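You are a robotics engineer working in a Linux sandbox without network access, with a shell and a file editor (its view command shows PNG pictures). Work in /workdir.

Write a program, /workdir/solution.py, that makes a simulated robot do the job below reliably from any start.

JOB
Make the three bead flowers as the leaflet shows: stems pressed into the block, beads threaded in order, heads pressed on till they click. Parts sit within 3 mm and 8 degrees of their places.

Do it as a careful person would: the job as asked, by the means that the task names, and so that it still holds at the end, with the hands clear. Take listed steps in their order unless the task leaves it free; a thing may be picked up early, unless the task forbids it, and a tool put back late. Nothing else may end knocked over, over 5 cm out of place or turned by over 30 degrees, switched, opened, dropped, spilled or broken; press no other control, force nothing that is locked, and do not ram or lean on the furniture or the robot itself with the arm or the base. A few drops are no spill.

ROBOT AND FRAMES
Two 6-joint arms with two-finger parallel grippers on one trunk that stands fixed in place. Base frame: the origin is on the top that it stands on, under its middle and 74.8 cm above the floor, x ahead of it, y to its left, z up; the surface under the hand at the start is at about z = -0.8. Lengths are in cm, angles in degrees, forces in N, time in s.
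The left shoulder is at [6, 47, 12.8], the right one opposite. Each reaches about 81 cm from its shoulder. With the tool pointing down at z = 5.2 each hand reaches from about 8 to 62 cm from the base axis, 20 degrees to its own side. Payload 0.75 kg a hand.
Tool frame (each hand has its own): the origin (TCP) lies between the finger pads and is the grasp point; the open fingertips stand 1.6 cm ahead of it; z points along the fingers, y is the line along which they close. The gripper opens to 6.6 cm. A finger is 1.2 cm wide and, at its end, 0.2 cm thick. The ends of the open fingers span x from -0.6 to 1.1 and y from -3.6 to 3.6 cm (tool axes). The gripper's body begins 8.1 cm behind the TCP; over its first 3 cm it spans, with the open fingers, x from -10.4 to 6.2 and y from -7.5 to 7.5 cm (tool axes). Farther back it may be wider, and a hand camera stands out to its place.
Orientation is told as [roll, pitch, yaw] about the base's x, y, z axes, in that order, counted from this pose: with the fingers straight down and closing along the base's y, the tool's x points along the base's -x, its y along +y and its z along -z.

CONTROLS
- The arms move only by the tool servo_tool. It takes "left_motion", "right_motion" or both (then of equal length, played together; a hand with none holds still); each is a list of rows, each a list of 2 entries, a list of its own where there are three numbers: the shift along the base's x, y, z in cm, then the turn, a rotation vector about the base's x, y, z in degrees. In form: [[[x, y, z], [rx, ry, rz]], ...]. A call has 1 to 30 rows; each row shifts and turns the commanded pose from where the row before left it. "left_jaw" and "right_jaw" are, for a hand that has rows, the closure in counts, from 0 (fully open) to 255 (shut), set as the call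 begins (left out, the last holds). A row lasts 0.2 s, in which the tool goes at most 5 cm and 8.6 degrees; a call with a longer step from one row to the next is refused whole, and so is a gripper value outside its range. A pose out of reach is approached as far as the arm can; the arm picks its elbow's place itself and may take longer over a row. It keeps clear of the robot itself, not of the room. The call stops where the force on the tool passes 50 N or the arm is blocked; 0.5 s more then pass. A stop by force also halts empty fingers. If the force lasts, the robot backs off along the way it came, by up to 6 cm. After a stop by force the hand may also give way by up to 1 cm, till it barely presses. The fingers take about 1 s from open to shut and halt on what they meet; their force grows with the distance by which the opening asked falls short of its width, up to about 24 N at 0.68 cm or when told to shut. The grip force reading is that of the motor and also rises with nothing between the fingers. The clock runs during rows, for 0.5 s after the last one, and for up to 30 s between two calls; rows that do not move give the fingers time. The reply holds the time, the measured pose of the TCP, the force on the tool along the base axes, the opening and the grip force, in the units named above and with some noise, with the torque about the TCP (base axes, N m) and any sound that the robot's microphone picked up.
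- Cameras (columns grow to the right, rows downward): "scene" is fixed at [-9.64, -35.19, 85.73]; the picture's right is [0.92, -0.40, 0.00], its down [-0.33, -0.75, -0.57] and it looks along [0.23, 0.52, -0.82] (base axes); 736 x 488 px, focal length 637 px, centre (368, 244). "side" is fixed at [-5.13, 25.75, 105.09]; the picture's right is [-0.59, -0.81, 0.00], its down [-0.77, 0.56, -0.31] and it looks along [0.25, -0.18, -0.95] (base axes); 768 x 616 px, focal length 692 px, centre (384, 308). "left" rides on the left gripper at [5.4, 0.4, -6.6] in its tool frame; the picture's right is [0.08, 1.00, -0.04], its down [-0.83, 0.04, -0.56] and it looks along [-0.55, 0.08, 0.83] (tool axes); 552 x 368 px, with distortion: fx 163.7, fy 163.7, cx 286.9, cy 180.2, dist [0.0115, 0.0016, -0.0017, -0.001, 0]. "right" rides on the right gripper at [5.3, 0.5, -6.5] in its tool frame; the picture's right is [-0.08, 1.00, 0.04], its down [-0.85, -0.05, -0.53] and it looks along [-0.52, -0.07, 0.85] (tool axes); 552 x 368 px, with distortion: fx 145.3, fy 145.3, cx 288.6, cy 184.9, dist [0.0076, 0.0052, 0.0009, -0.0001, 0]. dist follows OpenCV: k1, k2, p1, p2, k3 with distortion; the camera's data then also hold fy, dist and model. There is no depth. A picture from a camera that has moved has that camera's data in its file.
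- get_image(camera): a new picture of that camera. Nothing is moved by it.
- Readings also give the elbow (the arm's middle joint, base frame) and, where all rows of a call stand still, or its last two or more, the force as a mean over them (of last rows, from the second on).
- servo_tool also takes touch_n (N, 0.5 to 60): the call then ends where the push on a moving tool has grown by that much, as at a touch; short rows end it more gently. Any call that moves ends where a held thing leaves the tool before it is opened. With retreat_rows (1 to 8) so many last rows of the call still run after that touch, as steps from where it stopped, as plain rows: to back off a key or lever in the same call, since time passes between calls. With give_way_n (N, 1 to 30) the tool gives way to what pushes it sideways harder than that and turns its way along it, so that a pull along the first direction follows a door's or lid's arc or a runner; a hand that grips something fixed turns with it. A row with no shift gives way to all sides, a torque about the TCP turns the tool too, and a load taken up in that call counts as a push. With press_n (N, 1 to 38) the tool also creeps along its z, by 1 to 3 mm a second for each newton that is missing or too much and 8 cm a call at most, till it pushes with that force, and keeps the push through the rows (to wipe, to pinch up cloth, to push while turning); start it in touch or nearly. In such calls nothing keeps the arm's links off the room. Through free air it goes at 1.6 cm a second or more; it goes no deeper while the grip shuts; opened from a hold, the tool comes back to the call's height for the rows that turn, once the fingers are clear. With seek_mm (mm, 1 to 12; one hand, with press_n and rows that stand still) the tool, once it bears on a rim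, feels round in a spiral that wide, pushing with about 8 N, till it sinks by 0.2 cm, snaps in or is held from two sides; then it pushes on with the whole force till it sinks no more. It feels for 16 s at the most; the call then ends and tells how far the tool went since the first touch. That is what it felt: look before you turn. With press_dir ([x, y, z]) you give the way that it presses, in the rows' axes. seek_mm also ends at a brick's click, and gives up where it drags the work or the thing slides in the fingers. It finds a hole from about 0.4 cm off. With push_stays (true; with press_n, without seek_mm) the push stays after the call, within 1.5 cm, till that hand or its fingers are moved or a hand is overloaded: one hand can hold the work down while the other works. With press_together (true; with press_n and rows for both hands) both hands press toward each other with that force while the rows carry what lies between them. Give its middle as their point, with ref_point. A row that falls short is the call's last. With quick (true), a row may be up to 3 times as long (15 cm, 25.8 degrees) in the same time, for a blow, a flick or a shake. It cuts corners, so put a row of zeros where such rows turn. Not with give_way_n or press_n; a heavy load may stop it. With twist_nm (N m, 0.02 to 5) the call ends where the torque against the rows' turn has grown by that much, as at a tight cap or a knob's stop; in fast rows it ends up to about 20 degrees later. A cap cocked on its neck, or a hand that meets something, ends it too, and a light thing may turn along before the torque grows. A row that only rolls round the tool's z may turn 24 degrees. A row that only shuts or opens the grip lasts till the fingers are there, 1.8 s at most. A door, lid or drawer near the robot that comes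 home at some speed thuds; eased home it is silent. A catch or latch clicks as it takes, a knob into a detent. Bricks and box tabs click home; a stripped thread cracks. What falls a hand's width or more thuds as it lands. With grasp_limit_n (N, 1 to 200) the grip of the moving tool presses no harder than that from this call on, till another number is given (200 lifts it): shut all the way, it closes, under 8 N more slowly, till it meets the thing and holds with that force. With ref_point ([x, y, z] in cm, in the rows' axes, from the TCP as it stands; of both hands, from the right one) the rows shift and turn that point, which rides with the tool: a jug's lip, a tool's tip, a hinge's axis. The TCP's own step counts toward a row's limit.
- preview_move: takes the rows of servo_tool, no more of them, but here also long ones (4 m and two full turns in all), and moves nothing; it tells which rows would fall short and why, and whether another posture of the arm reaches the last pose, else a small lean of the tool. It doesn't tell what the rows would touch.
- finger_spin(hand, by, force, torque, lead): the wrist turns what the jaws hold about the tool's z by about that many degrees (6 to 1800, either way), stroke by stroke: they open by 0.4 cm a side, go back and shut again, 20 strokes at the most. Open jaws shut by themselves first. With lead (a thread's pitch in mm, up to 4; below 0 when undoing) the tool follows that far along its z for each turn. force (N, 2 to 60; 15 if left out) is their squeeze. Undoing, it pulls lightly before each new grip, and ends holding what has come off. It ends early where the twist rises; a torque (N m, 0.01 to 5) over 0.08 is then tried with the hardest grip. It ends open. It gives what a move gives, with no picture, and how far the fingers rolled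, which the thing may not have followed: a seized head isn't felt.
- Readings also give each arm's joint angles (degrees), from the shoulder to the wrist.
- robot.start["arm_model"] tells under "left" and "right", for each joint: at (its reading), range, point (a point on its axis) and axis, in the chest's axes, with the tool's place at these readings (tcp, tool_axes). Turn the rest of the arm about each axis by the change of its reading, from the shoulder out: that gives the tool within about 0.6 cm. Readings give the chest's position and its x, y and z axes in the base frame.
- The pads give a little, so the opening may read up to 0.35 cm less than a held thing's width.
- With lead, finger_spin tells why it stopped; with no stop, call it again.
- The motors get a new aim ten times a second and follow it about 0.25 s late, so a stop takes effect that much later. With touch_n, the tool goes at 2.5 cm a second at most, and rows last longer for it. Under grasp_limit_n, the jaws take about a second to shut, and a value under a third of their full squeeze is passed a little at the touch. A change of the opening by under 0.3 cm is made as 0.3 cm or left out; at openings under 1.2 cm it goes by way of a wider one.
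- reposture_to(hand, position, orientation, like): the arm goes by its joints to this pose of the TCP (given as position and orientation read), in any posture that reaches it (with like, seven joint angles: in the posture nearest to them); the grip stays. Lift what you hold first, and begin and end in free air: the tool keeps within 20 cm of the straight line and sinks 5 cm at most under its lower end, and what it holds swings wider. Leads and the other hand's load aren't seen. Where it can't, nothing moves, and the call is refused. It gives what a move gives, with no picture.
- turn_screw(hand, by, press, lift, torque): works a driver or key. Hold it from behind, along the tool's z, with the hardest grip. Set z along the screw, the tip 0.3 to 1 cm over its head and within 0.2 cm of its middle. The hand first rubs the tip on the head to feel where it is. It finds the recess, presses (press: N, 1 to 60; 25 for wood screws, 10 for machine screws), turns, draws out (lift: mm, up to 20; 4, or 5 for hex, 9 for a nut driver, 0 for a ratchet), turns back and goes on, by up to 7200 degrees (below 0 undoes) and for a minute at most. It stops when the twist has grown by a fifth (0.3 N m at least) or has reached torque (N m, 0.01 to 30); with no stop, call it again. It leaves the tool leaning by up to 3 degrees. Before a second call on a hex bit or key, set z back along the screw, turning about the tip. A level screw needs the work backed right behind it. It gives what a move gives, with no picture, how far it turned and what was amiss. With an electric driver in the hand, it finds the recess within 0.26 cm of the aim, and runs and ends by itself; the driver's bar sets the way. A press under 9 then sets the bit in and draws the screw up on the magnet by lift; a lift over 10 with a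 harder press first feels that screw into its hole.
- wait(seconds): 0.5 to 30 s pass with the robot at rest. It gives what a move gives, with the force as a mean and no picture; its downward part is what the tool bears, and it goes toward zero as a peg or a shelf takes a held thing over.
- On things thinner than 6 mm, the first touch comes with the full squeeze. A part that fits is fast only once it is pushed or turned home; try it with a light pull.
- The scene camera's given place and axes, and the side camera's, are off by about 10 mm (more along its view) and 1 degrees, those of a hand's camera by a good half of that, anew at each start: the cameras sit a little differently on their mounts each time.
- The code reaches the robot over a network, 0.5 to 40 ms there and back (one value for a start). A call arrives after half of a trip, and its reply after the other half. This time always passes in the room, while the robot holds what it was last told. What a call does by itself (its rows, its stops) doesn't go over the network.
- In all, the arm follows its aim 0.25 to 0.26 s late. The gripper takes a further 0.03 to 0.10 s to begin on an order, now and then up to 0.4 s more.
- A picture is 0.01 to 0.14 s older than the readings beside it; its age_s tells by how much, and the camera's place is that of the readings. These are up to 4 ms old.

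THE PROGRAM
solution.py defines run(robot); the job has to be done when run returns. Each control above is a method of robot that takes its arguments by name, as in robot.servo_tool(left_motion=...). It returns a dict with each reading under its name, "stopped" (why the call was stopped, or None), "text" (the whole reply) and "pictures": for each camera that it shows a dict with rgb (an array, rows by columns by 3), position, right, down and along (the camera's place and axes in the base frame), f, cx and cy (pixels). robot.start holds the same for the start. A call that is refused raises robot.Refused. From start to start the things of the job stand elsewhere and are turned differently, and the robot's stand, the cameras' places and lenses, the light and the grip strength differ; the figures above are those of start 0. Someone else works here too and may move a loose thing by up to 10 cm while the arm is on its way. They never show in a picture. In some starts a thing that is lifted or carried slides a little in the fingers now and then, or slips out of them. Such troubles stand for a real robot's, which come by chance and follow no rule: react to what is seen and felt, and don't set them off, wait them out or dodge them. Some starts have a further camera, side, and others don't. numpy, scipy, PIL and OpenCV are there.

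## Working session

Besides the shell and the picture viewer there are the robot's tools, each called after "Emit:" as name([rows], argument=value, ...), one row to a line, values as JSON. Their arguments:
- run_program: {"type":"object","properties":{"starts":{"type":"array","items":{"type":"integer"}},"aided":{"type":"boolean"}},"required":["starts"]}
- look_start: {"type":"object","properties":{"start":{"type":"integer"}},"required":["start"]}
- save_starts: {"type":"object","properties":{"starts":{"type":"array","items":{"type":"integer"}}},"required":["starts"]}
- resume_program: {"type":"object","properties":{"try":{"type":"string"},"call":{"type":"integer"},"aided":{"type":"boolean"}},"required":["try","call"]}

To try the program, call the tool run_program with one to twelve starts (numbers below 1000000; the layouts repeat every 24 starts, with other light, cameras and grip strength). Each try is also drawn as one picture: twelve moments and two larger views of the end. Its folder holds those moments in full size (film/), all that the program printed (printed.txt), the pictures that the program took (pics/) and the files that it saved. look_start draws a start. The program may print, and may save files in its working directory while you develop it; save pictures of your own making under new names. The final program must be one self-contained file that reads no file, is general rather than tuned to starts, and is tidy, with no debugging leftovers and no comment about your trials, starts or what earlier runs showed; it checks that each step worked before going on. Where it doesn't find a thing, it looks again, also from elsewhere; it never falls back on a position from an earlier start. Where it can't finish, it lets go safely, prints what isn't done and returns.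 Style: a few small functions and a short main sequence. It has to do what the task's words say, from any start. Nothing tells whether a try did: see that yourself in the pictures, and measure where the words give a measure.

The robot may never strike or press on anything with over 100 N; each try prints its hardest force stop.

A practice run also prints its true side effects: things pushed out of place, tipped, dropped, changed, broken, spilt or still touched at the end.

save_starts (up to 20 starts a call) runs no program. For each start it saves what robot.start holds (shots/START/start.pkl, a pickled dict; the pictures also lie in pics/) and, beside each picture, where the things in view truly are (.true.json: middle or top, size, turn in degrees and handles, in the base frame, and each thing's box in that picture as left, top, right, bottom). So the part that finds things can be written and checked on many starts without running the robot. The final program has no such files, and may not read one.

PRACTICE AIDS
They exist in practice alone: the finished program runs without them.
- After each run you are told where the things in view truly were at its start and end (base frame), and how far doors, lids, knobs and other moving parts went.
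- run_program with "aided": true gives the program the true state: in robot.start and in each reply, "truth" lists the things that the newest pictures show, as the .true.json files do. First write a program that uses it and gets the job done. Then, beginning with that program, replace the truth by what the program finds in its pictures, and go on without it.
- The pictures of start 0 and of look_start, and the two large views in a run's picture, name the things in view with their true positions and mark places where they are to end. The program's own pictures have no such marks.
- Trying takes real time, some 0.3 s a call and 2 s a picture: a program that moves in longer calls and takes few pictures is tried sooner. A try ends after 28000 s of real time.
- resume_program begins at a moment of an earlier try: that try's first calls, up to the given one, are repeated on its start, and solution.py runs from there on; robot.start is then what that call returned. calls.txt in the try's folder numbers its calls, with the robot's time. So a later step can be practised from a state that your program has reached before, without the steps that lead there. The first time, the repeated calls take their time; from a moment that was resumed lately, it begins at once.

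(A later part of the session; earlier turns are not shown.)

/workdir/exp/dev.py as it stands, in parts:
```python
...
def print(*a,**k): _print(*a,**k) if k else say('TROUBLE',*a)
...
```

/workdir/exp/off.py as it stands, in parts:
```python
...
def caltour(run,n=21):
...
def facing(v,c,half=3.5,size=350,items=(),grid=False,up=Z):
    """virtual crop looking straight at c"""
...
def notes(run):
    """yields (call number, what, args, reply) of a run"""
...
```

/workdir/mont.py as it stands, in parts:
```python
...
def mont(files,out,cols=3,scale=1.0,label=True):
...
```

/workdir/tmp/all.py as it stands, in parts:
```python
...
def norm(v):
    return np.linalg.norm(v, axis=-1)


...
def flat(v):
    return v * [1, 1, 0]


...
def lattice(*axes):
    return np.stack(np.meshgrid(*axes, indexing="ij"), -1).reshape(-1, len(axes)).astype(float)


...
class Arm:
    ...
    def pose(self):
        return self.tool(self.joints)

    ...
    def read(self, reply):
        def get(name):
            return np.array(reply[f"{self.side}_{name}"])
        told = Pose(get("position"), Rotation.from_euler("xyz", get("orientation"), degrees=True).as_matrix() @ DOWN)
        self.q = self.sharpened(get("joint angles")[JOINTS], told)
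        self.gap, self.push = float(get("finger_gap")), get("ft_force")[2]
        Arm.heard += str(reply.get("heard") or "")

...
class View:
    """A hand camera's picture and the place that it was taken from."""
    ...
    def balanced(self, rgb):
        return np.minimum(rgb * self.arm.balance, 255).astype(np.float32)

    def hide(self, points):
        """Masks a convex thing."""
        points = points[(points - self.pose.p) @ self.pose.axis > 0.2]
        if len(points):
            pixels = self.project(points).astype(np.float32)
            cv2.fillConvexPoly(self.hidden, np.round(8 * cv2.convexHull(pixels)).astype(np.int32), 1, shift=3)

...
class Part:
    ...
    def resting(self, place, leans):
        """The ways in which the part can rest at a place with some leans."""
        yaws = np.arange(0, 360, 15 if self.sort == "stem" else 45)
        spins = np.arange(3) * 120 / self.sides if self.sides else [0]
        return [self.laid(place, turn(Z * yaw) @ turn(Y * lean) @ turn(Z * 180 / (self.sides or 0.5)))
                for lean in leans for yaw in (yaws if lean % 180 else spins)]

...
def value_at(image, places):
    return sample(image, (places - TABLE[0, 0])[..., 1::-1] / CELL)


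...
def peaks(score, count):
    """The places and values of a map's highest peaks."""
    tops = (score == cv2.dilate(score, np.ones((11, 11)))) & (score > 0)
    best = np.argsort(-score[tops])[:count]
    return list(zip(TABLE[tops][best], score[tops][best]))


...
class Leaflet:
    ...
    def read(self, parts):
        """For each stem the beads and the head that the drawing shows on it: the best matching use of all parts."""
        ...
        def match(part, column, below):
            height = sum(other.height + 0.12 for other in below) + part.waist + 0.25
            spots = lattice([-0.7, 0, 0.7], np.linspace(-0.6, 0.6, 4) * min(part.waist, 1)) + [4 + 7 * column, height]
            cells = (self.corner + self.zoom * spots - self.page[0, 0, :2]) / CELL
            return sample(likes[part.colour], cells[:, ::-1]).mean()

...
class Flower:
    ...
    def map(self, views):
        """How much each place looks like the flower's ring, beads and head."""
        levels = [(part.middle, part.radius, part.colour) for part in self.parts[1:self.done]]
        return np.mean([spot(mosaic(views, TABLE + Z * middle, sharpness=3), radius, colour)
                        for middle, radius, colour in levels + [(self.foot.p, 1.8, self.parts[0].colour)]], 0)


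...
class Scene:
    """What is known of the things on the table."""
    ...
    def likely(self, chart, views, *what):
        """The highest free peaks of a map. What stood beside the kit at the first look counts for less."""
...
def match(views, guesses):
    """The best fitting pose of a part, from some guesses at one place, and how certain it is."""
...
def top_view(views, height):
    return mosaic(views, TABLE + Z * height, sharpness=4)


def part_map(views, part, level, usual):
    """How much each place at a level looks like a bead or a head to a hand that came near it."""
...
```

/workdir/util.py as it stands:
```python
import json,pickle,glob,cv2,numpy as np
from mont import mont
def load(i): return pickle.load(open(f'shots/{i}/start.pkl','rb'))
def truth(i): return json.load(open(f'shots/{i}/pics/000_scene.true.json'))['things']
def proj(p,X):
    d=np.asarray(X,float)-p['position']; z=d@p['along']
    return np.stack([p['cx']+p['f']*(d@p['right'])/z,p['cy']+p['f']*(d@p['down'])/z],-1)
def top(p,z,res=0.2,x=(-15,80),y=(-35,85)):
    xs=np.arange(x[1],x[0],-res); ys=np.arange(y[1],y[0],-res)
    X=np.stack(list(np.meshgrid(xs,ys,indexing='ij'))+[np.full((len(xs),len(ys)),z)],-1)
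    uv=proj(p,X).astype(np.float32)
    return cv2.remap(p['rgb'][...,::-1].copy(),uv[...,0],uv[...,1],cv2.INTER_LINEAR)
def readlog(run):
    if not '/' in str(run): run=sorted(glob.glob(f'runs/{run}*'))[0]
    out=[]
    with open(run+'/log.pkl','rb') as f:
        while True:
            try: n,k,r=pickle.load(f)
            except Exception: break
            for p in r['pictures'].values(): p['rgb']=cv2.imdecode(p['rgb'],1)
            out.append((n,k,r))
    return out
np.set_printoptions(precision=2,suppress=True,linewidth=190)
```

```bash
cd /workdir && cat src/f_scene.py; cat exp/off.py; ls tmp exp | tr '\n' ' '
```

```text
# ---------------------------------------------------------------- the scene

RACK = np.array([20.5, 6.5, 3.0])
USUAL_TABLE = -0.5
SURE, FAINT, GONE = 0.4, 0.25, 0.2   # shares of an outline that show when a thing is found, known again, or missed


@dataclass(eq=False)
class Flower:
    parts: list          # stem, beads, head
    scale: float
    foot: Pose           # the middle of its ring on the block
    done: int = 0        # how many of the parts are mounted
    firm: bool = True    # false till the last of them has clicked or, if it is a bead, has been seen in its place

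    @property
    def last(self):
        return self.parts[self.done - 1]

    @property
    def to_do(self):
        return self.parts[self.done - (not self.firm):]

    def seat(self, index):
        """How far above the ring the foot of one of its parts belongs."""
        return {"stem": -STEM_DEPTH * self.scale, "bead": sum(part.height for part in self.parts[1:index]),
                "head": self.parts[0].height - (STEM_DEPTH + HEAD_DEPTH) * self.scale}[self.parts[index].sort]

    @property
    def mouth(self):
        """How far above the ring the next part meets the flower."""
        return self.parts[0].height + self.seat(0) if self.done else 0.0

    @property
    def depth(self):
        """How far the hand takes the next part beyond the mouth. A bead slides the rest."""
        part, whole = self.parts[self.done], self.mouth - self.seat(self.done)
        return max(2.5, whole - 4.5) if part.sort == "bead" else whole

    def stand(self, foot):
        self.foot = foot
        for index, part in enumerate(self.parts[:self.done]):
            part.pose = foot * Pose(Z * self.seat(index), turn(Z * heading((foot.inv * part.pose).R[:, 0])))

    def add(self, pose, firm):
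        self.parts[self.done].pose, self.done, self.firm = pose, self.done + 1, firm
        self.stand(self.foot)

    def undo(self):
        self.last.pose, self.done, self.firm = None, self.done - 1, True

    def column(self):
        """The ring and all that surely is mounted on it, as one upright thing."""
        stem, count = self.parts[0], len(self.parts) - len(self.to_do)
        pieces = ring(stem.colour, self.scale)
        for part in self.parts[1:count][-2:]:
            pieces += [Piece((self.foot.inv * part.pose)(p.points), p.colour) for p in part.pieces if p.faces is None]
        if 0 < count < len(self.parts):
            pieces.append(rod(stem.colour, stem.radius, sum(part.height for part in self.parts[1:count]), self.mouth))
        upright = Pose(self.foot.p, swing(self.foot.axis, Z) @ self.foot.R)
        return Part("flower", stem.colour, pieces, self.mouth, pose=upright)

    def map(self, views):
        """How much each place looks like the flower's ring, beads and head."""
        levels = [(part.middle, part.radius, part.colour) for part in self.parts[1:self.done]]
        return np.mean([spot(mosaic(views, TABLE + Z * middle, sharpness=3), radius, colour)
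                        for middle, radius, colour in levels + [(self.foot.p, 1.8, self.parts[0].colour)]], 0)


def find_block(views, flowers, stretch):
    """The pose of the block's top, with x from the first ring to the last, and its size relative to the flowers'."""
    first, second, third = (flower.map(views) + 0.02 for flower in flowers)
    spacing, columns = RING_SPACING * flowers[0].scale, [flower.column().pieces for flower in flowers]
    guesses = []
    for place, score in peaks(second, 30):
        scores = score * value_at(first, place - spacing * circle(120)) * value_at(third, place + spacing * circle(120))
        guesses.append((scores.max(), Pose(place + Z * flowers[1].foot.p, turn(Z * 3.0 * scores.argmax()))))

    def model(x):
        top = Pose(guess.p + x[:3], turn(Z * x[3]) @ guess.R * (1 + x[4]))
        return [(top * Pose(X * spacing * (i - 1)), piece) for i, pieces in enumerate(columns) for piece in pieces]
    for _, guess in sorted(guesses, key=lambda item: -item[0])[:5]:
        x, counts = fit(nearest_views(views, guess.p, 8), model, [1, 1, 0.6, 5, stretch], 1.0)
        say("   block", share(counts))  #DEV
        if share(counts) > FAINT:
            return Pose(guess.p + x[:3], turn(Z * x[3]) @ guess.R), 1 + x[4]
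    raise Failed("the block was not found")


class Scene:
    """What is known of the things on the table."""

    def __init__(self, views, points):
        self.leaflet = Leaflet(views, points)
        orders, foot = self.leaflet.read(kit()), Pose(Z * (USUAL_TABLE + BLOCK[2]))
        self.block, self.scale = find_block(views, [Flower(parts, 1, foot) for parts in orders], 0.06)
        self.table = self.block.p[2] - BLOCK[2] * self.scale
        self.flowers = [Flower([part.scaled(self.scale) for part in parts], self.scale, self.block) for parts in orders]
        self.rack = self.first_views = None
        self.survey(views)
        self.first_views, self.homes = views, [part.middle for part in self.parts if part.pose]
        self.walls = self.find_walls(views)
        self.clutter = self.find_clutter(mosaic(views, TABLE + Z * (self.table + 1.5)))

    @property
    def parts(self):
        return [part for flower in self.flowers for part in flower.parts]

    @property
    def loose(self):
        return [part for flower in self.flowers for part in flower.parts[flower.done:]]

    @property
    def to_do(self):
        """The parts that are still to be mounted, in the order of the leaflet's steps, low flowers first."""
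        flowers = sorted(self.flowers, key=lambda flower: flower.parts[0].height)
        parts = [part for flower in flowers for part in flower.to_do]
        return sorted(parts, key=lambda part: ("stem", "bead", "head").index(part.sort))

    @property
    def stands(self):
        half = BLOCK * self.scale / 2
        return [Solid(self.block + -half * Z, half, 2)] + ([self.rack] if self.rack else [])

    def flower_of(self, part):
        return next(flower for flower in self.flowers if part in flower.parts)

    def solids(self, but=None):
        return [part.solid for part in self.parts if part.pose is not None and part is not but]

    def neighbours(self, part):
        """The loose beads and heads close to a part, the nearest first."""
        gaps = {other: part.solid.distance(other.middle) - other.radius
                for other in self.loose if other.pose and other.sort != "stem" and other is not part}
        return [other for other in sorted(gaps, key=gaps.get) if gaps[other] < 3]

    def ground(self, places):
        """The places on the table, the block or the rack under some points."""
        height = np.full(places.shape[:-1], self.table)
        for stand in self.stands:
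            height[stand.distance(flat(places) + stand.pose.p * Z) < 0] = stand.pose.p[2] + stand.half[2]
        return flat(places) + height[..., None] * Z

    def survey(self, views, held=None):
        """Finds the block and all loose parts in views from above, first where they were and then anywhere."""
        for view in views:
            view.hide_load()
            for sheet in self.leaflet.sheets:
                view.hide(sheet.pose(lattice(np.linspace(-1, 1, 9), np.linspace(-0.7, 1, 9), [1]) * sheet.half))
        self.block = find_block(views, self.flowers, 0.001)[0]
        for index, flower in enumerate(self.flowers):
            flower.stand(self.block * Pose(X * RING_SPACING * self.scale * (index - 1)))
        for part in self.loose:
            pose, shown = match(views, [part]) if part.pose else (None, 0)
            part.pose = pose if shown > SURE else None
        for part in sorted(self.loose, key=faintness):
            if part.pose is None and part is not held:
                guesses = self.stem_guesses if part.sort == "stem" else self.guesses
                part.pose = self.choose(views, guesses(part, views))
        self.rack = self.find_rack() or self.rack
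        if not self.rack:
            raise Failed("the stems were not found")

    def stem_guesses(self, stem, views):
        """A stem stands in the rack, unless it leans out of its hole in the block or fell."""
        yield [([stem.at(Pose(flat(place) + Z * (self.table + 0.6)))], score)
               for place, score in self.likely(standing_map, views, stem, self.table)]
        if self.rack:
            yield [leaning_guess(views, stem, self.flower_of(stem).foot.p)]
            yield [(replace(stem, waist=stem.height / 2).resting(place, stem.leans), score)
                   for place, score in self.likely(lying_map, views, stem, self.ground(TABLE))]

    def guesses(self, part, views):
        """A bead or a head is on the table in its usual way, unless it fell."""
        for level, usual in itertools.product((self.table, self.block.p[2]), (True, False)):
            leans, odds = (part.leans[:1], 1.75) if usual else (part.leans, 1)
            yield [(part.resting(place, leans), odds * score)
                   for place, score in self.likely(part_map, views, part, level, usual) if abs(place[2] - level) < 1]

    def likely(self, chart, views, *what):
        """The highest free peaks of a map. What stood beside the kit at the first look counts for less."""
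        off_robot = (TABLE[..., 0] > -4) & away([0 * Z], 6) & away([view.arm.shoulder for view in views], 11)
        now = chart(views, *what) * off_robot
        if self.first_views:
            before = cv2.dilate(chart(self.first_views, *what), np.ones((5, 5)))
            now -= 0.7 * np.minimum(now, before) * away(self.homes, 2.5)
        places = [(self.ground(place), score) for place, score in peaks(now, 50)]
        return [(place, score) for place, score in places if self.is_free(place + Z)][:12]

    def is_free(self, point):
        return all(solid.distance(point) > 0.3 for solid in self.solids() + self.leaflet.sheets)

    def choose(self, views, rounds):
        """Tries a part's outline at the peaks of its maps till one fits well; gives the pose where both agree best."""
        best, chosen, clear = 0.07, None, False
        for candidates in rounds:
            for guesses, score in candidates:
                pose, shown = match(views, guesses) if 0.7 * score > best else (None, 0)
                if shown > 0.3: say("  ", guesses[0], pose.p, angle(pose.axis, Z), shown, float(score))  #DEV
                if shown > SURE and shown**3 * score > best and self.is_free(guesses[0].at(pose).middle):
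                    best, chosen, clear = shown**3 * score, pose, shown > 0.6
            if clear and best > 0.15:
                break
        return chosen

    def find_rack(self):
        """The rack, while all three stems stand in it."""
        feet = [part.pose(Z) for part in self.loose if part.sort == "stem" and part.pose and part.upright]
        if len(feet) < len(STEMS):
            return None
        a, b = max(itertools.combinations(feet, 2), key=lambda pair: norm(pair[0] - pair[1]))
        half = RACK * self.scale / 2
        return Solid(Pose(flat(a + b) / 2 + Z * (self.table + half[2]), turn(Z * heading(b - a))), half)

    def find_wall(self, views, yaw):
        """The wall in some direction, at the wooden table's edge beyond all things, and how clearly that edge shows."""
        frame = Pose(flat(self.leaflet.pose.p) + Z * self.table, turn(Z * yaw))
        things = np.array([thing.pose.p for thing in self.stands + self.solids()])
        places = grid(frame.inv(things)[:, 0].max(initial=15) + np.array([-0.5, 19]), (-40, 45))
        wood = likeness(mosaic(views, frame(places)), "wood")
        drop = np.percentile(wood[:-4] - wood[4:], range(40, 91, 5), axis=1).mean(0)
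        edge = places[2 + np.argmax(drop) if drop.max() > 0.03 else -1, 0, 0]
        return Solid(frame * Pose(X * (edge + 20.3)), np.array([20, 200, 200])), drop.max()

    def find_walls(self, views):
        """The walls to the left of the leaflet and behind it."""
        left = surest(self.find_wall(views, heading(-self.leaflet.pose.R[:, 0]) + off) for off in range(-5, 6))[0]
        return [self.find_wall(views, heading(left.pose.R[:, 0]) - 90)[0], left]

    def find_clutter(self, image):
        """Low posts on the coloured things that are no part of the kit."""
        usual = cv2.medianBlur(image.astype(np.uint8), 45).astype(np.float32)
        coloured = norm((logs(image) - logs(usual)) @ CHROMA_AXES) > 0.17
        places = TABLE[::6, ::6][coloured[::6, ::6]] + Z * (self.table + 1.1)
        for thing in self.stands + self.leaflet.sheets + self.solids():
            places = places[thing.distance(places) > 1.5]
        return [Solid(Pose(place), np.array([1.3, 1.3, 1.1]), 1.3) for place in places]


def faintness(part):
    """Large parts are the easiest to tell, white beads the hardest."""
    return -part.height if part.sort != "bead" else part.colour == "white"


def match(views, guesses):
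    """The best fitting pose of a part, from some guesses at one place, and how certain it is."""
    def attempt(guess, reach):
        found, sure = locate(views, guess, reach)
        hovering = abs(part.at(found).base - part.base)[2]
        return found, sure - 0.3 * max(hovering - 0.9, 0)

    part = guesses[0]
    views = nearest_views(views, part.pose(Z * min(part.height, 7)))
    pose, shown = surest(attempt(guess, 0.9) for guess in guesses)
    for change in RANDOM.normal(0, [0.3, 0.3, 0.6, 0, 0, 15], (8, 6)):
        if 0.2 < shown < 0.7:
            pose, shown = surest([(pose, shown), attempt(part.at(nudged(pose, change, part.waist * Z)), 0.7)])
    return pose, shown


def thin_lines(stem, views):
    """Pictures that keep only thin lines of a stem's colour."""
    lines = [cv2.morphologyEx(likeness(view.colours, stem.pieces[0].colour), cv2.MORPH_TOPHAT, np.ones((13, 13)))
             for view in views]
    return [cv2.merge([cv2.dilate(line, np.ones((3, 3)))] * 2) for line in lines]


def standing_map(views, stem, table):
    """How much each place looks like a stem that stands in the rack."""
    lines = thin_lines(stem, views)
    layers = [mosaic(views, TABLE + Z * (table + height), sharpness=1, images=lines)[..., 0]
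              for height in np.linspace(RACK[2] + 0.6, stem.height, 4)]
    return np.mean(np.sqrt(layers), 0) ** 2


def leaning_guess(views, stem, mouth):
    """The likeliest way in which a stem is wedged in a hole, the shallower the more it leans, and its score."""
    ways = lattice(range(0, 360, 4), range(6, 66, 2))
    poses = [Pose(mouth, turn(Z * yaw) @ turn(Y * lean)) * Pose(-Z * 13 / lean) for yaw, lean in ways]
    places = np.array([pose(lattice([0], [0], np.linspace(4, stem.height, 8))) for pose in poses])
    scores = np.sqrt(mosaic(views, places, sharpness=1, images=thin_lines(stem, views))[..., 0]).mean(1) ** 2
    return [stem.at(poses[scores.argmax()])], scores.max()


def lying_map(views, stem, ground):
    """How much each place looks like the middle of a stem that lies on the ground."""
    layer = np.sqrt(mosaic(views, ground + Z * stem.radius, images=thin_lines(stem, views))[..., 0])
< truncated lines 290-357 >
...  im=cv2.remap(v.rgb[...,::-1].copy(),v.project(c+t[None,:,None]*r-t[:,None,None]*u).astype(np.float32),None,cv2.INTER_CUBIC);k=(size-1)/2/half
    if grid:
        for a,b in lattice(*[np.arange(-int(half),half)]*2): cv2.circle(im,(int((a+half)*k+.5),int((b+half)*k+.5)),2 if a==b==0 else 1,(255,0,0),-1)
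    for i,pts,px,_ in trace(v,items):
        pose=items[i][0]
        for p,ok in zip(pose(pts)-v.pose.p,v.shows(px)):
            p=p*norm(c-v.pose.p)/(p@d);cv2.circle(im,(int((p@r+half)*k*8),int((half-p@u)*k*8)),7,(0,0,255) if ok else (255,0,0),-1,16,3)
    return im
def plot(S,V,h=1.5):
    im=mosaic(V,TABLE+Z*(S.table+h)).astype(np.uint8);im=np.ascontiguousarray(im[...,::-1])
    def poly(pts,c): cv2.polylines(im,[cv2.convexHull(np.round((pts-TABLE[0,0])[:,1::-1]/CELL).astype(np.int32))],True,c)
    for s in S.stands+S.leaflet.sheets+S.walls: poly(s.points,(0,0,255))
    for s in S.clutter: poly(s.pose.p[None]+.1*circle(4),(0,0,0))
    for p in S.parts:
        if p.pose is not None: poly(p.middle+1.4*(p.pose(p.points)-p.middle),(255,0,0))
    return im[::-1,::-1]
NAMES=[None,'green bead','orange bead','pink bead','purple bead','green bead','yellow bead','orange bead','white bead','teal bead','pink bead','purple bead','green bead','yellow stem','blue head','green stem']
def check(S,T):
    E=[min([p.pose(Z*p.height/2)-t['centre'] for p in S.parts if str(p)==n and p.pose is not None] or [np.ones(3)*99],key=norm) for n,t in list(zip(NAMES,T))[1:]];m=np.median(E,0)
    return 'shift',m,'table %.2f scale %.3f'%(S.table-T[0]['foot_top_z'][0],S.scale*22/T[0]['size'][0]),[(n,e-m) for n,e in zip(NAMES[1:],E) if norm(e-m)>.55],'missing',[str(p) for p in S.parts if p.pose is None]
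import zlib
def notes(run):
    """yields (call number, what, args, reply) of a run"""
    if '/' not in run: run=sorted(glob.glob(f'runs/{run}*'))[0]
    L=[]
    with open(run+'/log.pkl','rb') as f:
        while True:
            try: L.append(pickle.load(f))
            except Exception: break
    A={}
    def back(o):
        if isinstance(o,tuple) and len(o)==2 and o[0]=='View':
            n,k,r=L[o[1]];a=A[k['camera']];a.read(next(x[2] for x in L[o[1]::-1] if 'left_position' in x[2]))
            p=r['pictures'][k['camera']];v=View(dict(p,rgb=cv2.imdecode(p['rgb'],1)),a);v.n=o[1];return v
        if isinstance(o,tuple) and len(o)==2 and isinstance(o[1],dict):
            x=object.__new__(globals()[o[0]]);vars(x).update(back(o[1]));return modern(x)
        if isinstance(o,dict): return {k:back(v) for k,v in o.items()}
        if isinstance(o,list): return [back(v) for v in o]
        return o
    with open(run+'/notes.pkl','rb') as f:
        while True:
            try: n,what,z=pickle.load(f)
            except Exception: break
            get=lambda z=z:back(pickle.loads(zlib.decompress(z)))
            if what=='scene': A.update({a.side:a for a in get()[0].arms})
            yield n,what,get,L
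def shown(v,p,c=None,half=3.5,size=300): return facing(v,p.middle if c is None else c,half,size,[(p.pose,x) for x in p.pieces])
def tours(run,only=None):
    """yields (n, builder after the survey, views) of the later tours"""
    last=None
    for n,w,get,L in notes(run):
        if w=='scene' and last and (only is None or n in only):
            B=get()[0];A={a.side:a for a in B.arms};V=[]
            for i in range(last+1,n+1):
                nm,k,r=L[i]
                if nm=='get_image':
                    p=r['pictures'][k['camera']];V.append(View(dict(p,rgb=cv2.imdecode(p['rgb'],1)),A[k['camera']]))
                elif 'left_position' in r: [a.read(r) for a in A.values()]
            yield n,B,V
        last=n or 1
def between(run,lo,hi):
    """the builder as last noted before call lo, and the views of calls lo..hi"""
    for n,w,get,L in notes(run):
        if n>lo: break
        if w in('scene','move'): g=get
    B=g()[0];A={a.side:a for a in B.arms};V=[]
    for nm,k,r in L[lo:hi+1]:
        if nm=='get_image':
            if k['camera'] in A: p=r['pictures'][k['camera']];V.append(View(dict(p,rgb=cv2.imdecode(p['rgb'],1)),A[k['camera']]))
        elif 'left_position' in r: [a.read(r) for a in A.values()]
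    return B,V,L
def fresh(p):
    """a noted part with today's model"""
    k=next(x for x in KIT if str(x)==str(p));k=k.scaled(p.waist/k.waist).at(p.pose);vars(p).update(vars(k));return p
def modern(x):
    if isinstance(x,Part) and x.sort!='flower': fresh(x)
    if isinstance(x,Scene) and isinstance(x.rack,list): x.rack=x.rack[0]
    if isinstance(x,Scene): x.first_views=None
    return x
KIT=kit()
def firsts(run,S):
    if '/' not in run: run=sorted(glob.glob(f'runs/{run}*'))[0]
    V=caltour(run)[1];S.homes=[p.middle for p in next(g for n,w,g,L in notes(run) if w=='scene')()[0].scene.parts if p.pose]
    for view in V:
        for sheet in S.leaflet.sheets: view.hide(sheet.pose(lattice(np.linspace(-1, 1, 9), np.linspace(-0.7, 1, 9), [1]) * sheet.half))
    return V
```

```bash
cd /workdir; tail -38 src/f_scene.py; cat tmp/s.py; grep -n "def caltour" -A16 exp/off.py
```

```text
    spots = circle(72)[:36, None] * np.linspace(-0.48, 0.48, 11)[:, None] * stem.height
    return np.max([np.mean([value_at(layer, TABLE + offset) for offset in line], 0) for line in spots], 0) ** 2


@functools.lru_cache(32)
def top_view(views, height):
    return mosaic(views, TABLE + Z * height, sharpness=4)


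def part_map(views, part, level, usual):
    """How much each place at a level looks like a bead or a head to a hand that came near it."""
    maps = []
    for arm in {view.arm for view in views}:
        own = tuple(view for view in views if view.arm is arm)
        side, top = (top_view(own, level + min((1.1, 2.0, 2.6), key=lambda layer: abs(layer - height)))
                     for height in (min(part.waist, 2), part.height))
        nearness = np.clip(1.8 - np.min([norm(flat(TABLE - view.pose.p)) for view in own], 0) / 35, 0, 1)
        maps.append(nearness * (upright_look(part, side, top) if usual and not part.leans[0] else any_look(part, side)))
    return np.max(maps, 0)


def any_look(part, side):
    if part.colour != "white":
        return spot(side, (1.2 if part.sides > 4 else 0.95) * part.radius, part.colour)
    if part.sort == "head":
        return np.tanh(2 * np.maximum(spot(side, 0.9, "yellow"), spot(side, 0.9, "green")))
    light = logs(side).mean(2)
    bright = around(light, 0, 0.8 * part.radius) - around(light, part.radius, part.radius + 0.6)
    return np.tanh(5 * abs(bright)) * around(likeness(side, "white"), 0, 0.8 * part.radius)


def upright_look(part, side, top):
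    if part.sort == "head":
        return np.tanh(6 * spot(top, 0.8, "yellow")) * around(likeness(top, part.colour), 1.2, 1.9)
    if part.colour == "white":
        return hole(top) * around(likeness(top, "white") * top.mean(2) / 255, 0.5, 1.0)
    body = any_look(part, side)
    return (cv2.dilate(body, np.ones((5, 5))) + 0.2) * hole(top) + 0.2 * body
exec(open('exp/off.py').read())
from multiprocessing import Pool
if sys.argv[-1]!='v': say=lambda *a:None
def one(run):
    A,V,T,P=caltour(run);t=time.time()
    try: S=Scene(V,P)
    except Failed as e: return print(run,e)
    c=check(S,T);bad=[(n,e.round(1).tolist()) for n,e in c[3] if norm(e)>1]
    ly=[str(p) for p in S.parts if p.pose and p.upright==(p.colour=='red')]
    print(run[-3:],*([bad,c[5],ly] if bad or c[5] or ly else []),end=' | ',flush=True);S.first_views=None;pickle.dump(S,open('tmp/scene_%s.pkl'%run[5:],'wb'))
with Pool(2) as P: P.map(one,sorted(sum([glob.glob('runs/'+a+'*') for a in sys.argv[1:] if a!='v'],[])),1)
18:def caltour(run,n=21):
19-    f='tmp/cal_%s.pkl'%run.split('/')[-1]
20-    A,V,T=tourviews(run,n)
21-    if not os.path.exists(f):
22-        M=Matches(V);calibrate(A,M);pickle.dump(([(a.offsets,a.mount.p,a.mount.R,a.balance) for a in A],M.points()),open(f,'wb'))
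23-    c,P=pickle.load(open(f,'rb'))
24-    for a,(o,p,R,b) in zip(A,c): a.offsets,a.mount,a.balance=o,Pose(p,R),b
25-    for v in V: v.follow_arm()
26-    return A,V,T,P
27-def facing(v,c,half=3.5,size=350,items=(),grid=False,up=Z):
28-    """virtual crop looking straight at c"""
29-    c=np.array(c,float);d=unit(c-v.pose.p);r=unit(np.cross(d,up+.01*X));u=np.cross(r,d);t=np.linspace(-half,half,size)
30-    im=cv2.remap(v.rgb[...,::-1].copy(),v.project(c+t[None,:,None]*r-t[:,None,None]*u).astype(np.float32),None,cv2.INTER_CUBIC);k=(size-1)/2/half
31-    if grid:
32-        for a,b in lattice(*[np.arange(-int(half),half)]*2): cv2.circle(im,(int((a+half)*k+.5),int((b+half)*k+.5)),2 if a==b==0 else 1,(255,0,0),-1)
33-    for i,pts,px,_ in trace(v,items):
34-        pose=items[i][0]
```

```bash
cd /workdir && export OMP_NUM_THREADS=1 OPENBLAS_NUM_THREADS=1 && sed -n 1,17p exp/off.py && cat > tmp/dz.py <<'E'
exec(open('exp/off.py').read())
run='runs/047_start207'
A,V,T,P=caltour(run)
S=Scene(V,P)
p=next(p for p in S.parts if str(p)=='white head')
m=part_map(V,p,S.table,True)
print([(a.round(1).tolist(),round(float(b),2)) for a,b in peaks(m,30)])
c=np.array([13,-1.6,S.table]);print('value',value_at(m.astype(np.float32),c[None]))
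ims=[]
for v in sorted(V,key=lambda v:norm(v.pose.p-c))[:8]: ims.append(facing(v,c+2*Z,4,200))
c2=np.array([15.5,-20.2,S.table])
for v in sorted(V,key=lambda v:norm(v.pose.p-c2))[:4]: ims.append(facing(v,c2+2*Z,4,200,[(p.pose,x) for x in p.pieces]))
mont(ims,'tmp/a.png',6)
print(match(V,p.resting(c,(0,))))
t=np.hstack([top_view(tuple(v for v in V if v.arm is a),S.table+2.6).astype(np.uint8)[::-1,::-1,::-1] for a in A])
cv2.imwrite('tmp/b.png',cv2.resize(t,None,fx=1.6,fy=1.6))
E
python tmp/dz.py 2>&1 | tail -5
```

```text
import sys,time,re;sys.path.insert(0,'.')
from util import *
import os
def say(*a): print(*[('%.2f'%x if isinstance(x,float) else x) for x in a])
open('tmp/all.py','w').write(''.join(open(f).read() for f in sorted(glob.glob('src/*.py'))))
exec(compile(open('tmp/all.py').read(),'tmp/all.py','exec'))
def tourviews(run,n=21):
    L=readlog(run);n=21 if int(re.findall(r'\d{3}_',run)[0][:3])<33 else 24
    class Rb: start=L[0][2]
    A={s:Arm(Rb,s) for s in('left','right')};V=[]
    for name,k,r in L[1:]:
        if name=='get_image':
            V.append(View(r['pictures'][k['camera']],A[k['camera']]))
            if len(V)==n: break
        else:
            for a in A.values(): a.read(r)
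    return list(A.values()),V,truth(int(run.split('start')[1])%24)
[([15.8, -19.8, 0.0], 0.9), ([46.2, -4.8, 0.0], 0.85), ([51.2, 20.2, 0.0], 0.76), ([47.8, 2.2, 0.0], 0.71), ([47.0, -1.2, 0.0], 0.68), ([50.2, 14.2, 0.0], 0.68), ([49.5, 11.5, 0.0], 0.68), ([50.5, 16.2, 0.0], 0.68), ([49.2, 9.8, 0.0], 0.68), ([48.2, 5.8, 0.0], 0.67), ([18.2, -17.0, 0.0], 0.62), ([13.0, -21.5, 0.0], 0.6), ([12.2, -16.5, 0.0], 0.59), ([41.0, 13.0, 0.0], 0.55), ([25.2, 23.8, 0.0], 0.55), ([15.0, -17.2, 0.0], 0.54), ([25.0, -17.2, 0.0], 0.53), ([15.8, -13.5, 0.0], 0.5), ([12.5, 2.0, 0.0], 0.49), ([25.2, 26.2, 0.0], 0.49), ([44.2, -1.5, 0.0], 0.48), ([-3.8, -26.8, 0.0], 0.48), ([45.0, 2.0, 0.0], 0.47), ([43.5, -4.8, 0.0], 0.46), ([-8.0, 27.2, 0.0], 0.46), ([46.0, 6.2, 0.0], 0.46), ([40.2, 10.8, 0.0], 0.46), ([49.5, 23.0, 0.0], 0.46), ([21.8, -19.5, 0.0], 0.46), ([46.5, 9.0, 0.0], 0.46)]
value [0.22]
(Pose(p=array([13.04, -1.46,  0.15]), R=array([[ 0.2 , -0.98, -0.  ],
       [ 0.98,  0.2 ,  0.  ],
       [ 0.  , -0.  ,  1.  ]])), np.float64(0.6532241757670261))
```

View /workdir/tmp/a.png

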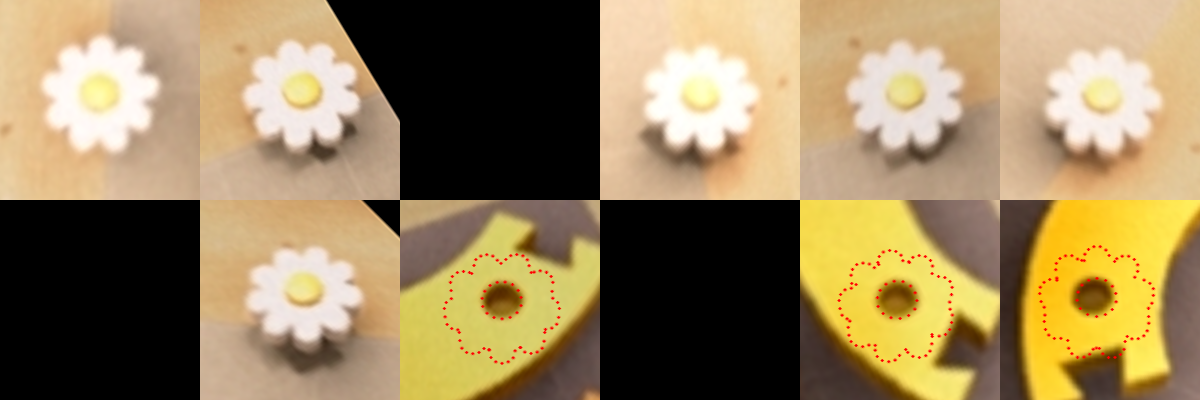

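View /workdir/tmp/b.png

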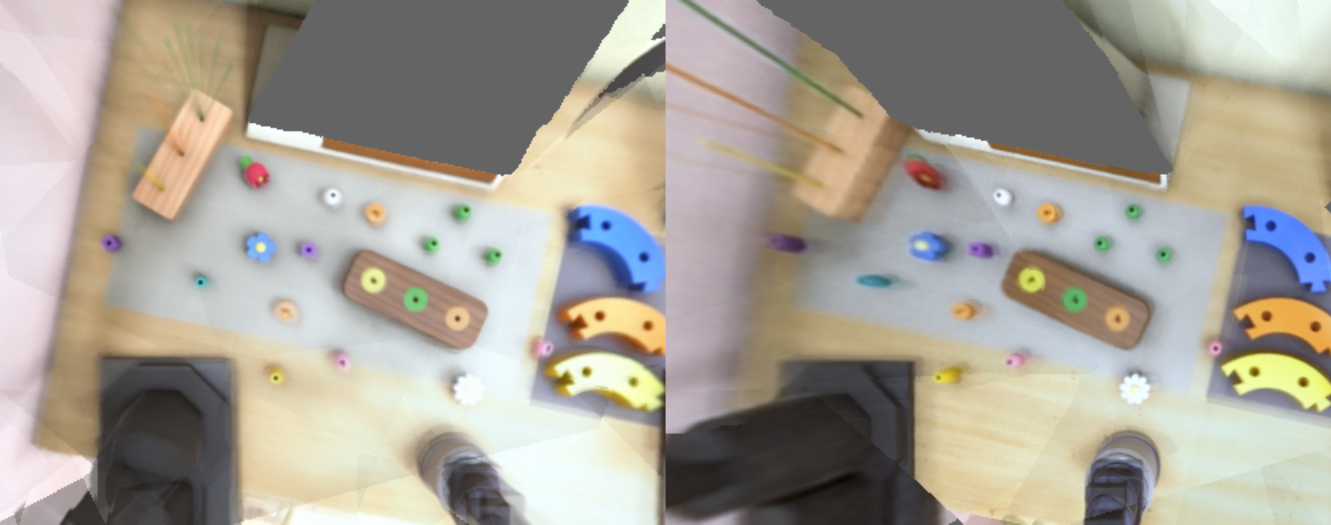

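```bash
cd /workdir && export OMP_NUM_THREADS=1 OPENBLAS_NUM_THREADS=1 && cat src/c_cal.py | sed -n 45,80p; cat > tmp/dz2.py <<'E'
exec(open('exp/off.py').read())
run='runs/047_start207'
A,V,T,P=caltour(run)
print([a.balance for a in A])
mont([cv2.resize(v.rgb[...,::-1],None,fx=.5,fy=.5,interpolation=cv2.INTER_AREA) for v in V[6:12]+V[16:22]],'tmp/a.png',6)
E
python tmp/dz2.py 2>&1 | tail -5
```

```text
        normal = np.cross(u, v)
        depth = np.sum(np.cross(b - a, v) * normal, 1) / np.sum(normal * normal, 1)
        return (a + depth[:, None] * u)[(abs(self.misses(cameras)) < 0.15) & (norm(normal) > 0.15) & (depth > 10)]


def calibrate(arms, matches):
    """Finds the joint offsets and camera mounts with which the rays of all matches meet."""
    spread = np.tile(np.repeat([2.0, 1.5, 3.0, 0.5, 0.5], [1, 2, 3, 3, 3]), len(arms))

    def misses(x):
        for arm, own in zip(arms, np.split(x * spread, len(arms))):
            arm.offsets, arm.mount = own[:6], Pose(arm.told_mount.p + own[6:9], turn(own[9:]) @ arm.told_mount.R)
        return matches.misses([view.arm.tool(view.q + view.arm.offsets) * view.arm.mount for view in matches.views])

    x, eye = np.zeros(len(spread)), np.eye(len(spread))
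    for scale in (4, 3, 2, 1.2, 0.7, 0.4, 0.25, 0.15, 0.15, 0.15):
        miss, step = misses(x), np.zeros(len(x))
        slopes = np.stack([(misses(x + 1e-3 * nudge) - miss) / 1e-3 for nudge in eye], 1)
        for _ in range(4):
            weights = 1 / (1 + ((miss + slopes @ step) / scale) ** 2) / scale
            step = -np.linalg.lstsq(np.r_[slopes * weights[:, None], eye], np.r_[miss * weights, x], rcond=None)[0]
        x = x + step
    if np.sum(abs(misses(x)) < 0.15) < max(100, 0.1 * len(miss)):
        raise Failed("the hand cameras' pictures do not fit together")
    for arm in arms:
        balance_colours(arm, [view for view in matches.views if view.arm is arm])
    for view in matches.views:
        view.follow_arm()


def balance_colours(arm, views):
    """Takes a camera's colour cast from its grey fingers."""
    pixels = np.median([view.rgb[views[0].hidden > 0] for view in views], 0)
    gains = FINGER_GREY / pixels[pixels.sum(1) <= np.percentile(pixels.sum(1), 60)].mean(0)
    arm.balance = gains / gains.min()
[array([1.  , 1.22, 1.52]), array([1.  , 1.22, 1.52])]
```

View /workdir/tmp/a.png

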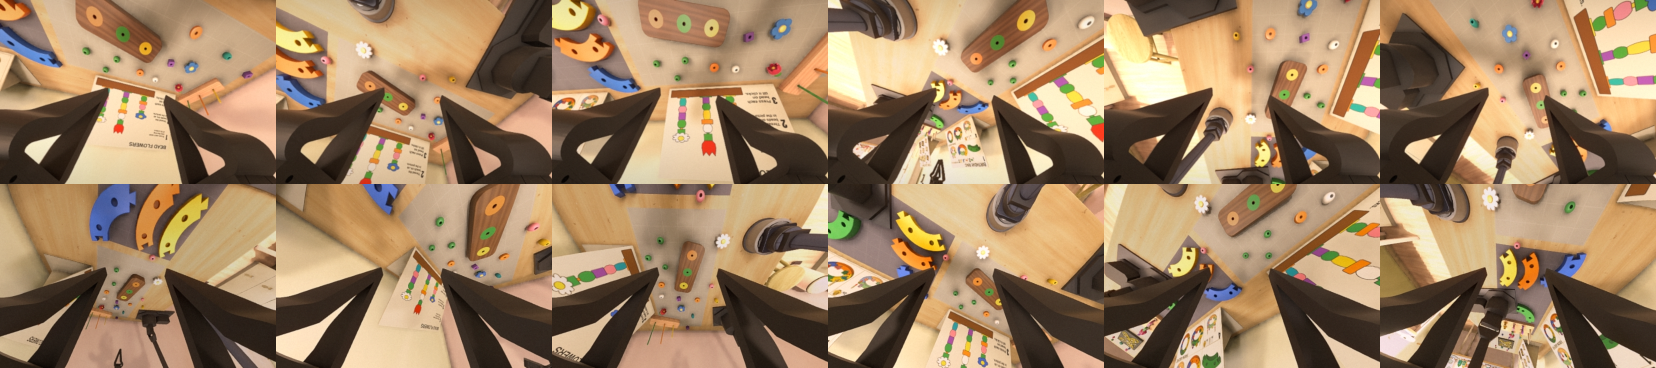

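```bash
cd /workdir && export OMP_NUM_THREADS=1 OPENBLAS_NUM_THREADS=1 && cat > tmp/dz3.py <<'E'
"""daisy map rank, for linear and soft balance"""
exec(open('exp/off.py').read())
from multiprocessing import Pool
say=lambda *a:None
def lin(self,rgb): return np.minimum(rgb*self.arm.balance,255).astype(np.float32)
def soft(self,rgb): return (255-255*(1-np.minimum(rgb,255)/255)**self.arm.balance).astype(np.float32)
def mid(self,rgb): return (rgb*self.arm.balance**(1-(rgb/255.)**2)).astype(np.float32)
def one(run):
  try:
    A,V,T,P=caltour(run)
    S=next(g for n,w,g,L in notes(run) if w=='scene')()[0].scene
    for view in V:
        for sheet in S.leaflet.sheets: view.hide(sheet.pose(lattice(np.linspace(-1, 1, 9), np.linspace(-0.7, 1, 9), [1]) * sheet.half))
    out=[]
    p=next(p for p in S.parts if str(p)=='white head');w=next(p for p in S.parts if str(p)=='white bead')
    if p.pose is None or w.pose is None: return
    c=p.pose.p if int(run.split('start')[1])%24!=15 else np.array([13,-1.6,0]);cw=w.pose.p;p.pose=None;w.pose=None
    for f in(lin,mid,soft):
        View.balanced=f;top_view.cache_clear()
        for v in V: v.colours=v.balanced(v.rgb)
        for q,cc in((p,c),(w,cw)):
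            L=S.likely(part_map,V,q,S.table,True)
            r=[i for i,(a,b) in enumerate(L) if norm(flat(a-cc))<1.3]
            out+=[r[0] if r else 12,float(L[r[0]][1]) if r else 0]
    return run[5:],A[0].balance.round(2).tolist(),out
  except Exception as e: print(run,repr(e))
runs=sorted(sum([glob.glob('runs/'+a+'*') for a in '034 035 038 041 043 044 047'.split()],[]))
with Pool(2) as P: R=[r for r in P.map(one,runs,1) if r]
pickle.dump(R,open('tmp/dz3.pkl','wb'))
for r in R:
    if max(r[2][0::2])>1: print(r[0],r[1],np.round(r[2],2).tolist())
M=np.array([r[2] for r in R]);print(M.mean(0),M.min(0),M.max(0))
E
time python tmp/dz3.py 2>&1 | tail -50
```

```text
047_start207 [1.0, 1.22, 1.52] [12.0, 0.0, 0.0, 0.86, 0.0, 0.82, 0.0, 0.81, 0.0, 0.89, 0.0, 0.8]
[0.14 0.97 0.01 0.87 0.   0.98 0.   0.83 0.02 0.97 0.   0.83] [0.   0.   0.   0.5  0.   0.65 0.   0.39 0.   0.58 0.   0.38] [12.    1.    1.    0.98  0.    1.    0.    0.96  1.    1.    0.    0.96]
real	5m23.107s
user	10m18.903s
sys	0m6.597s
```

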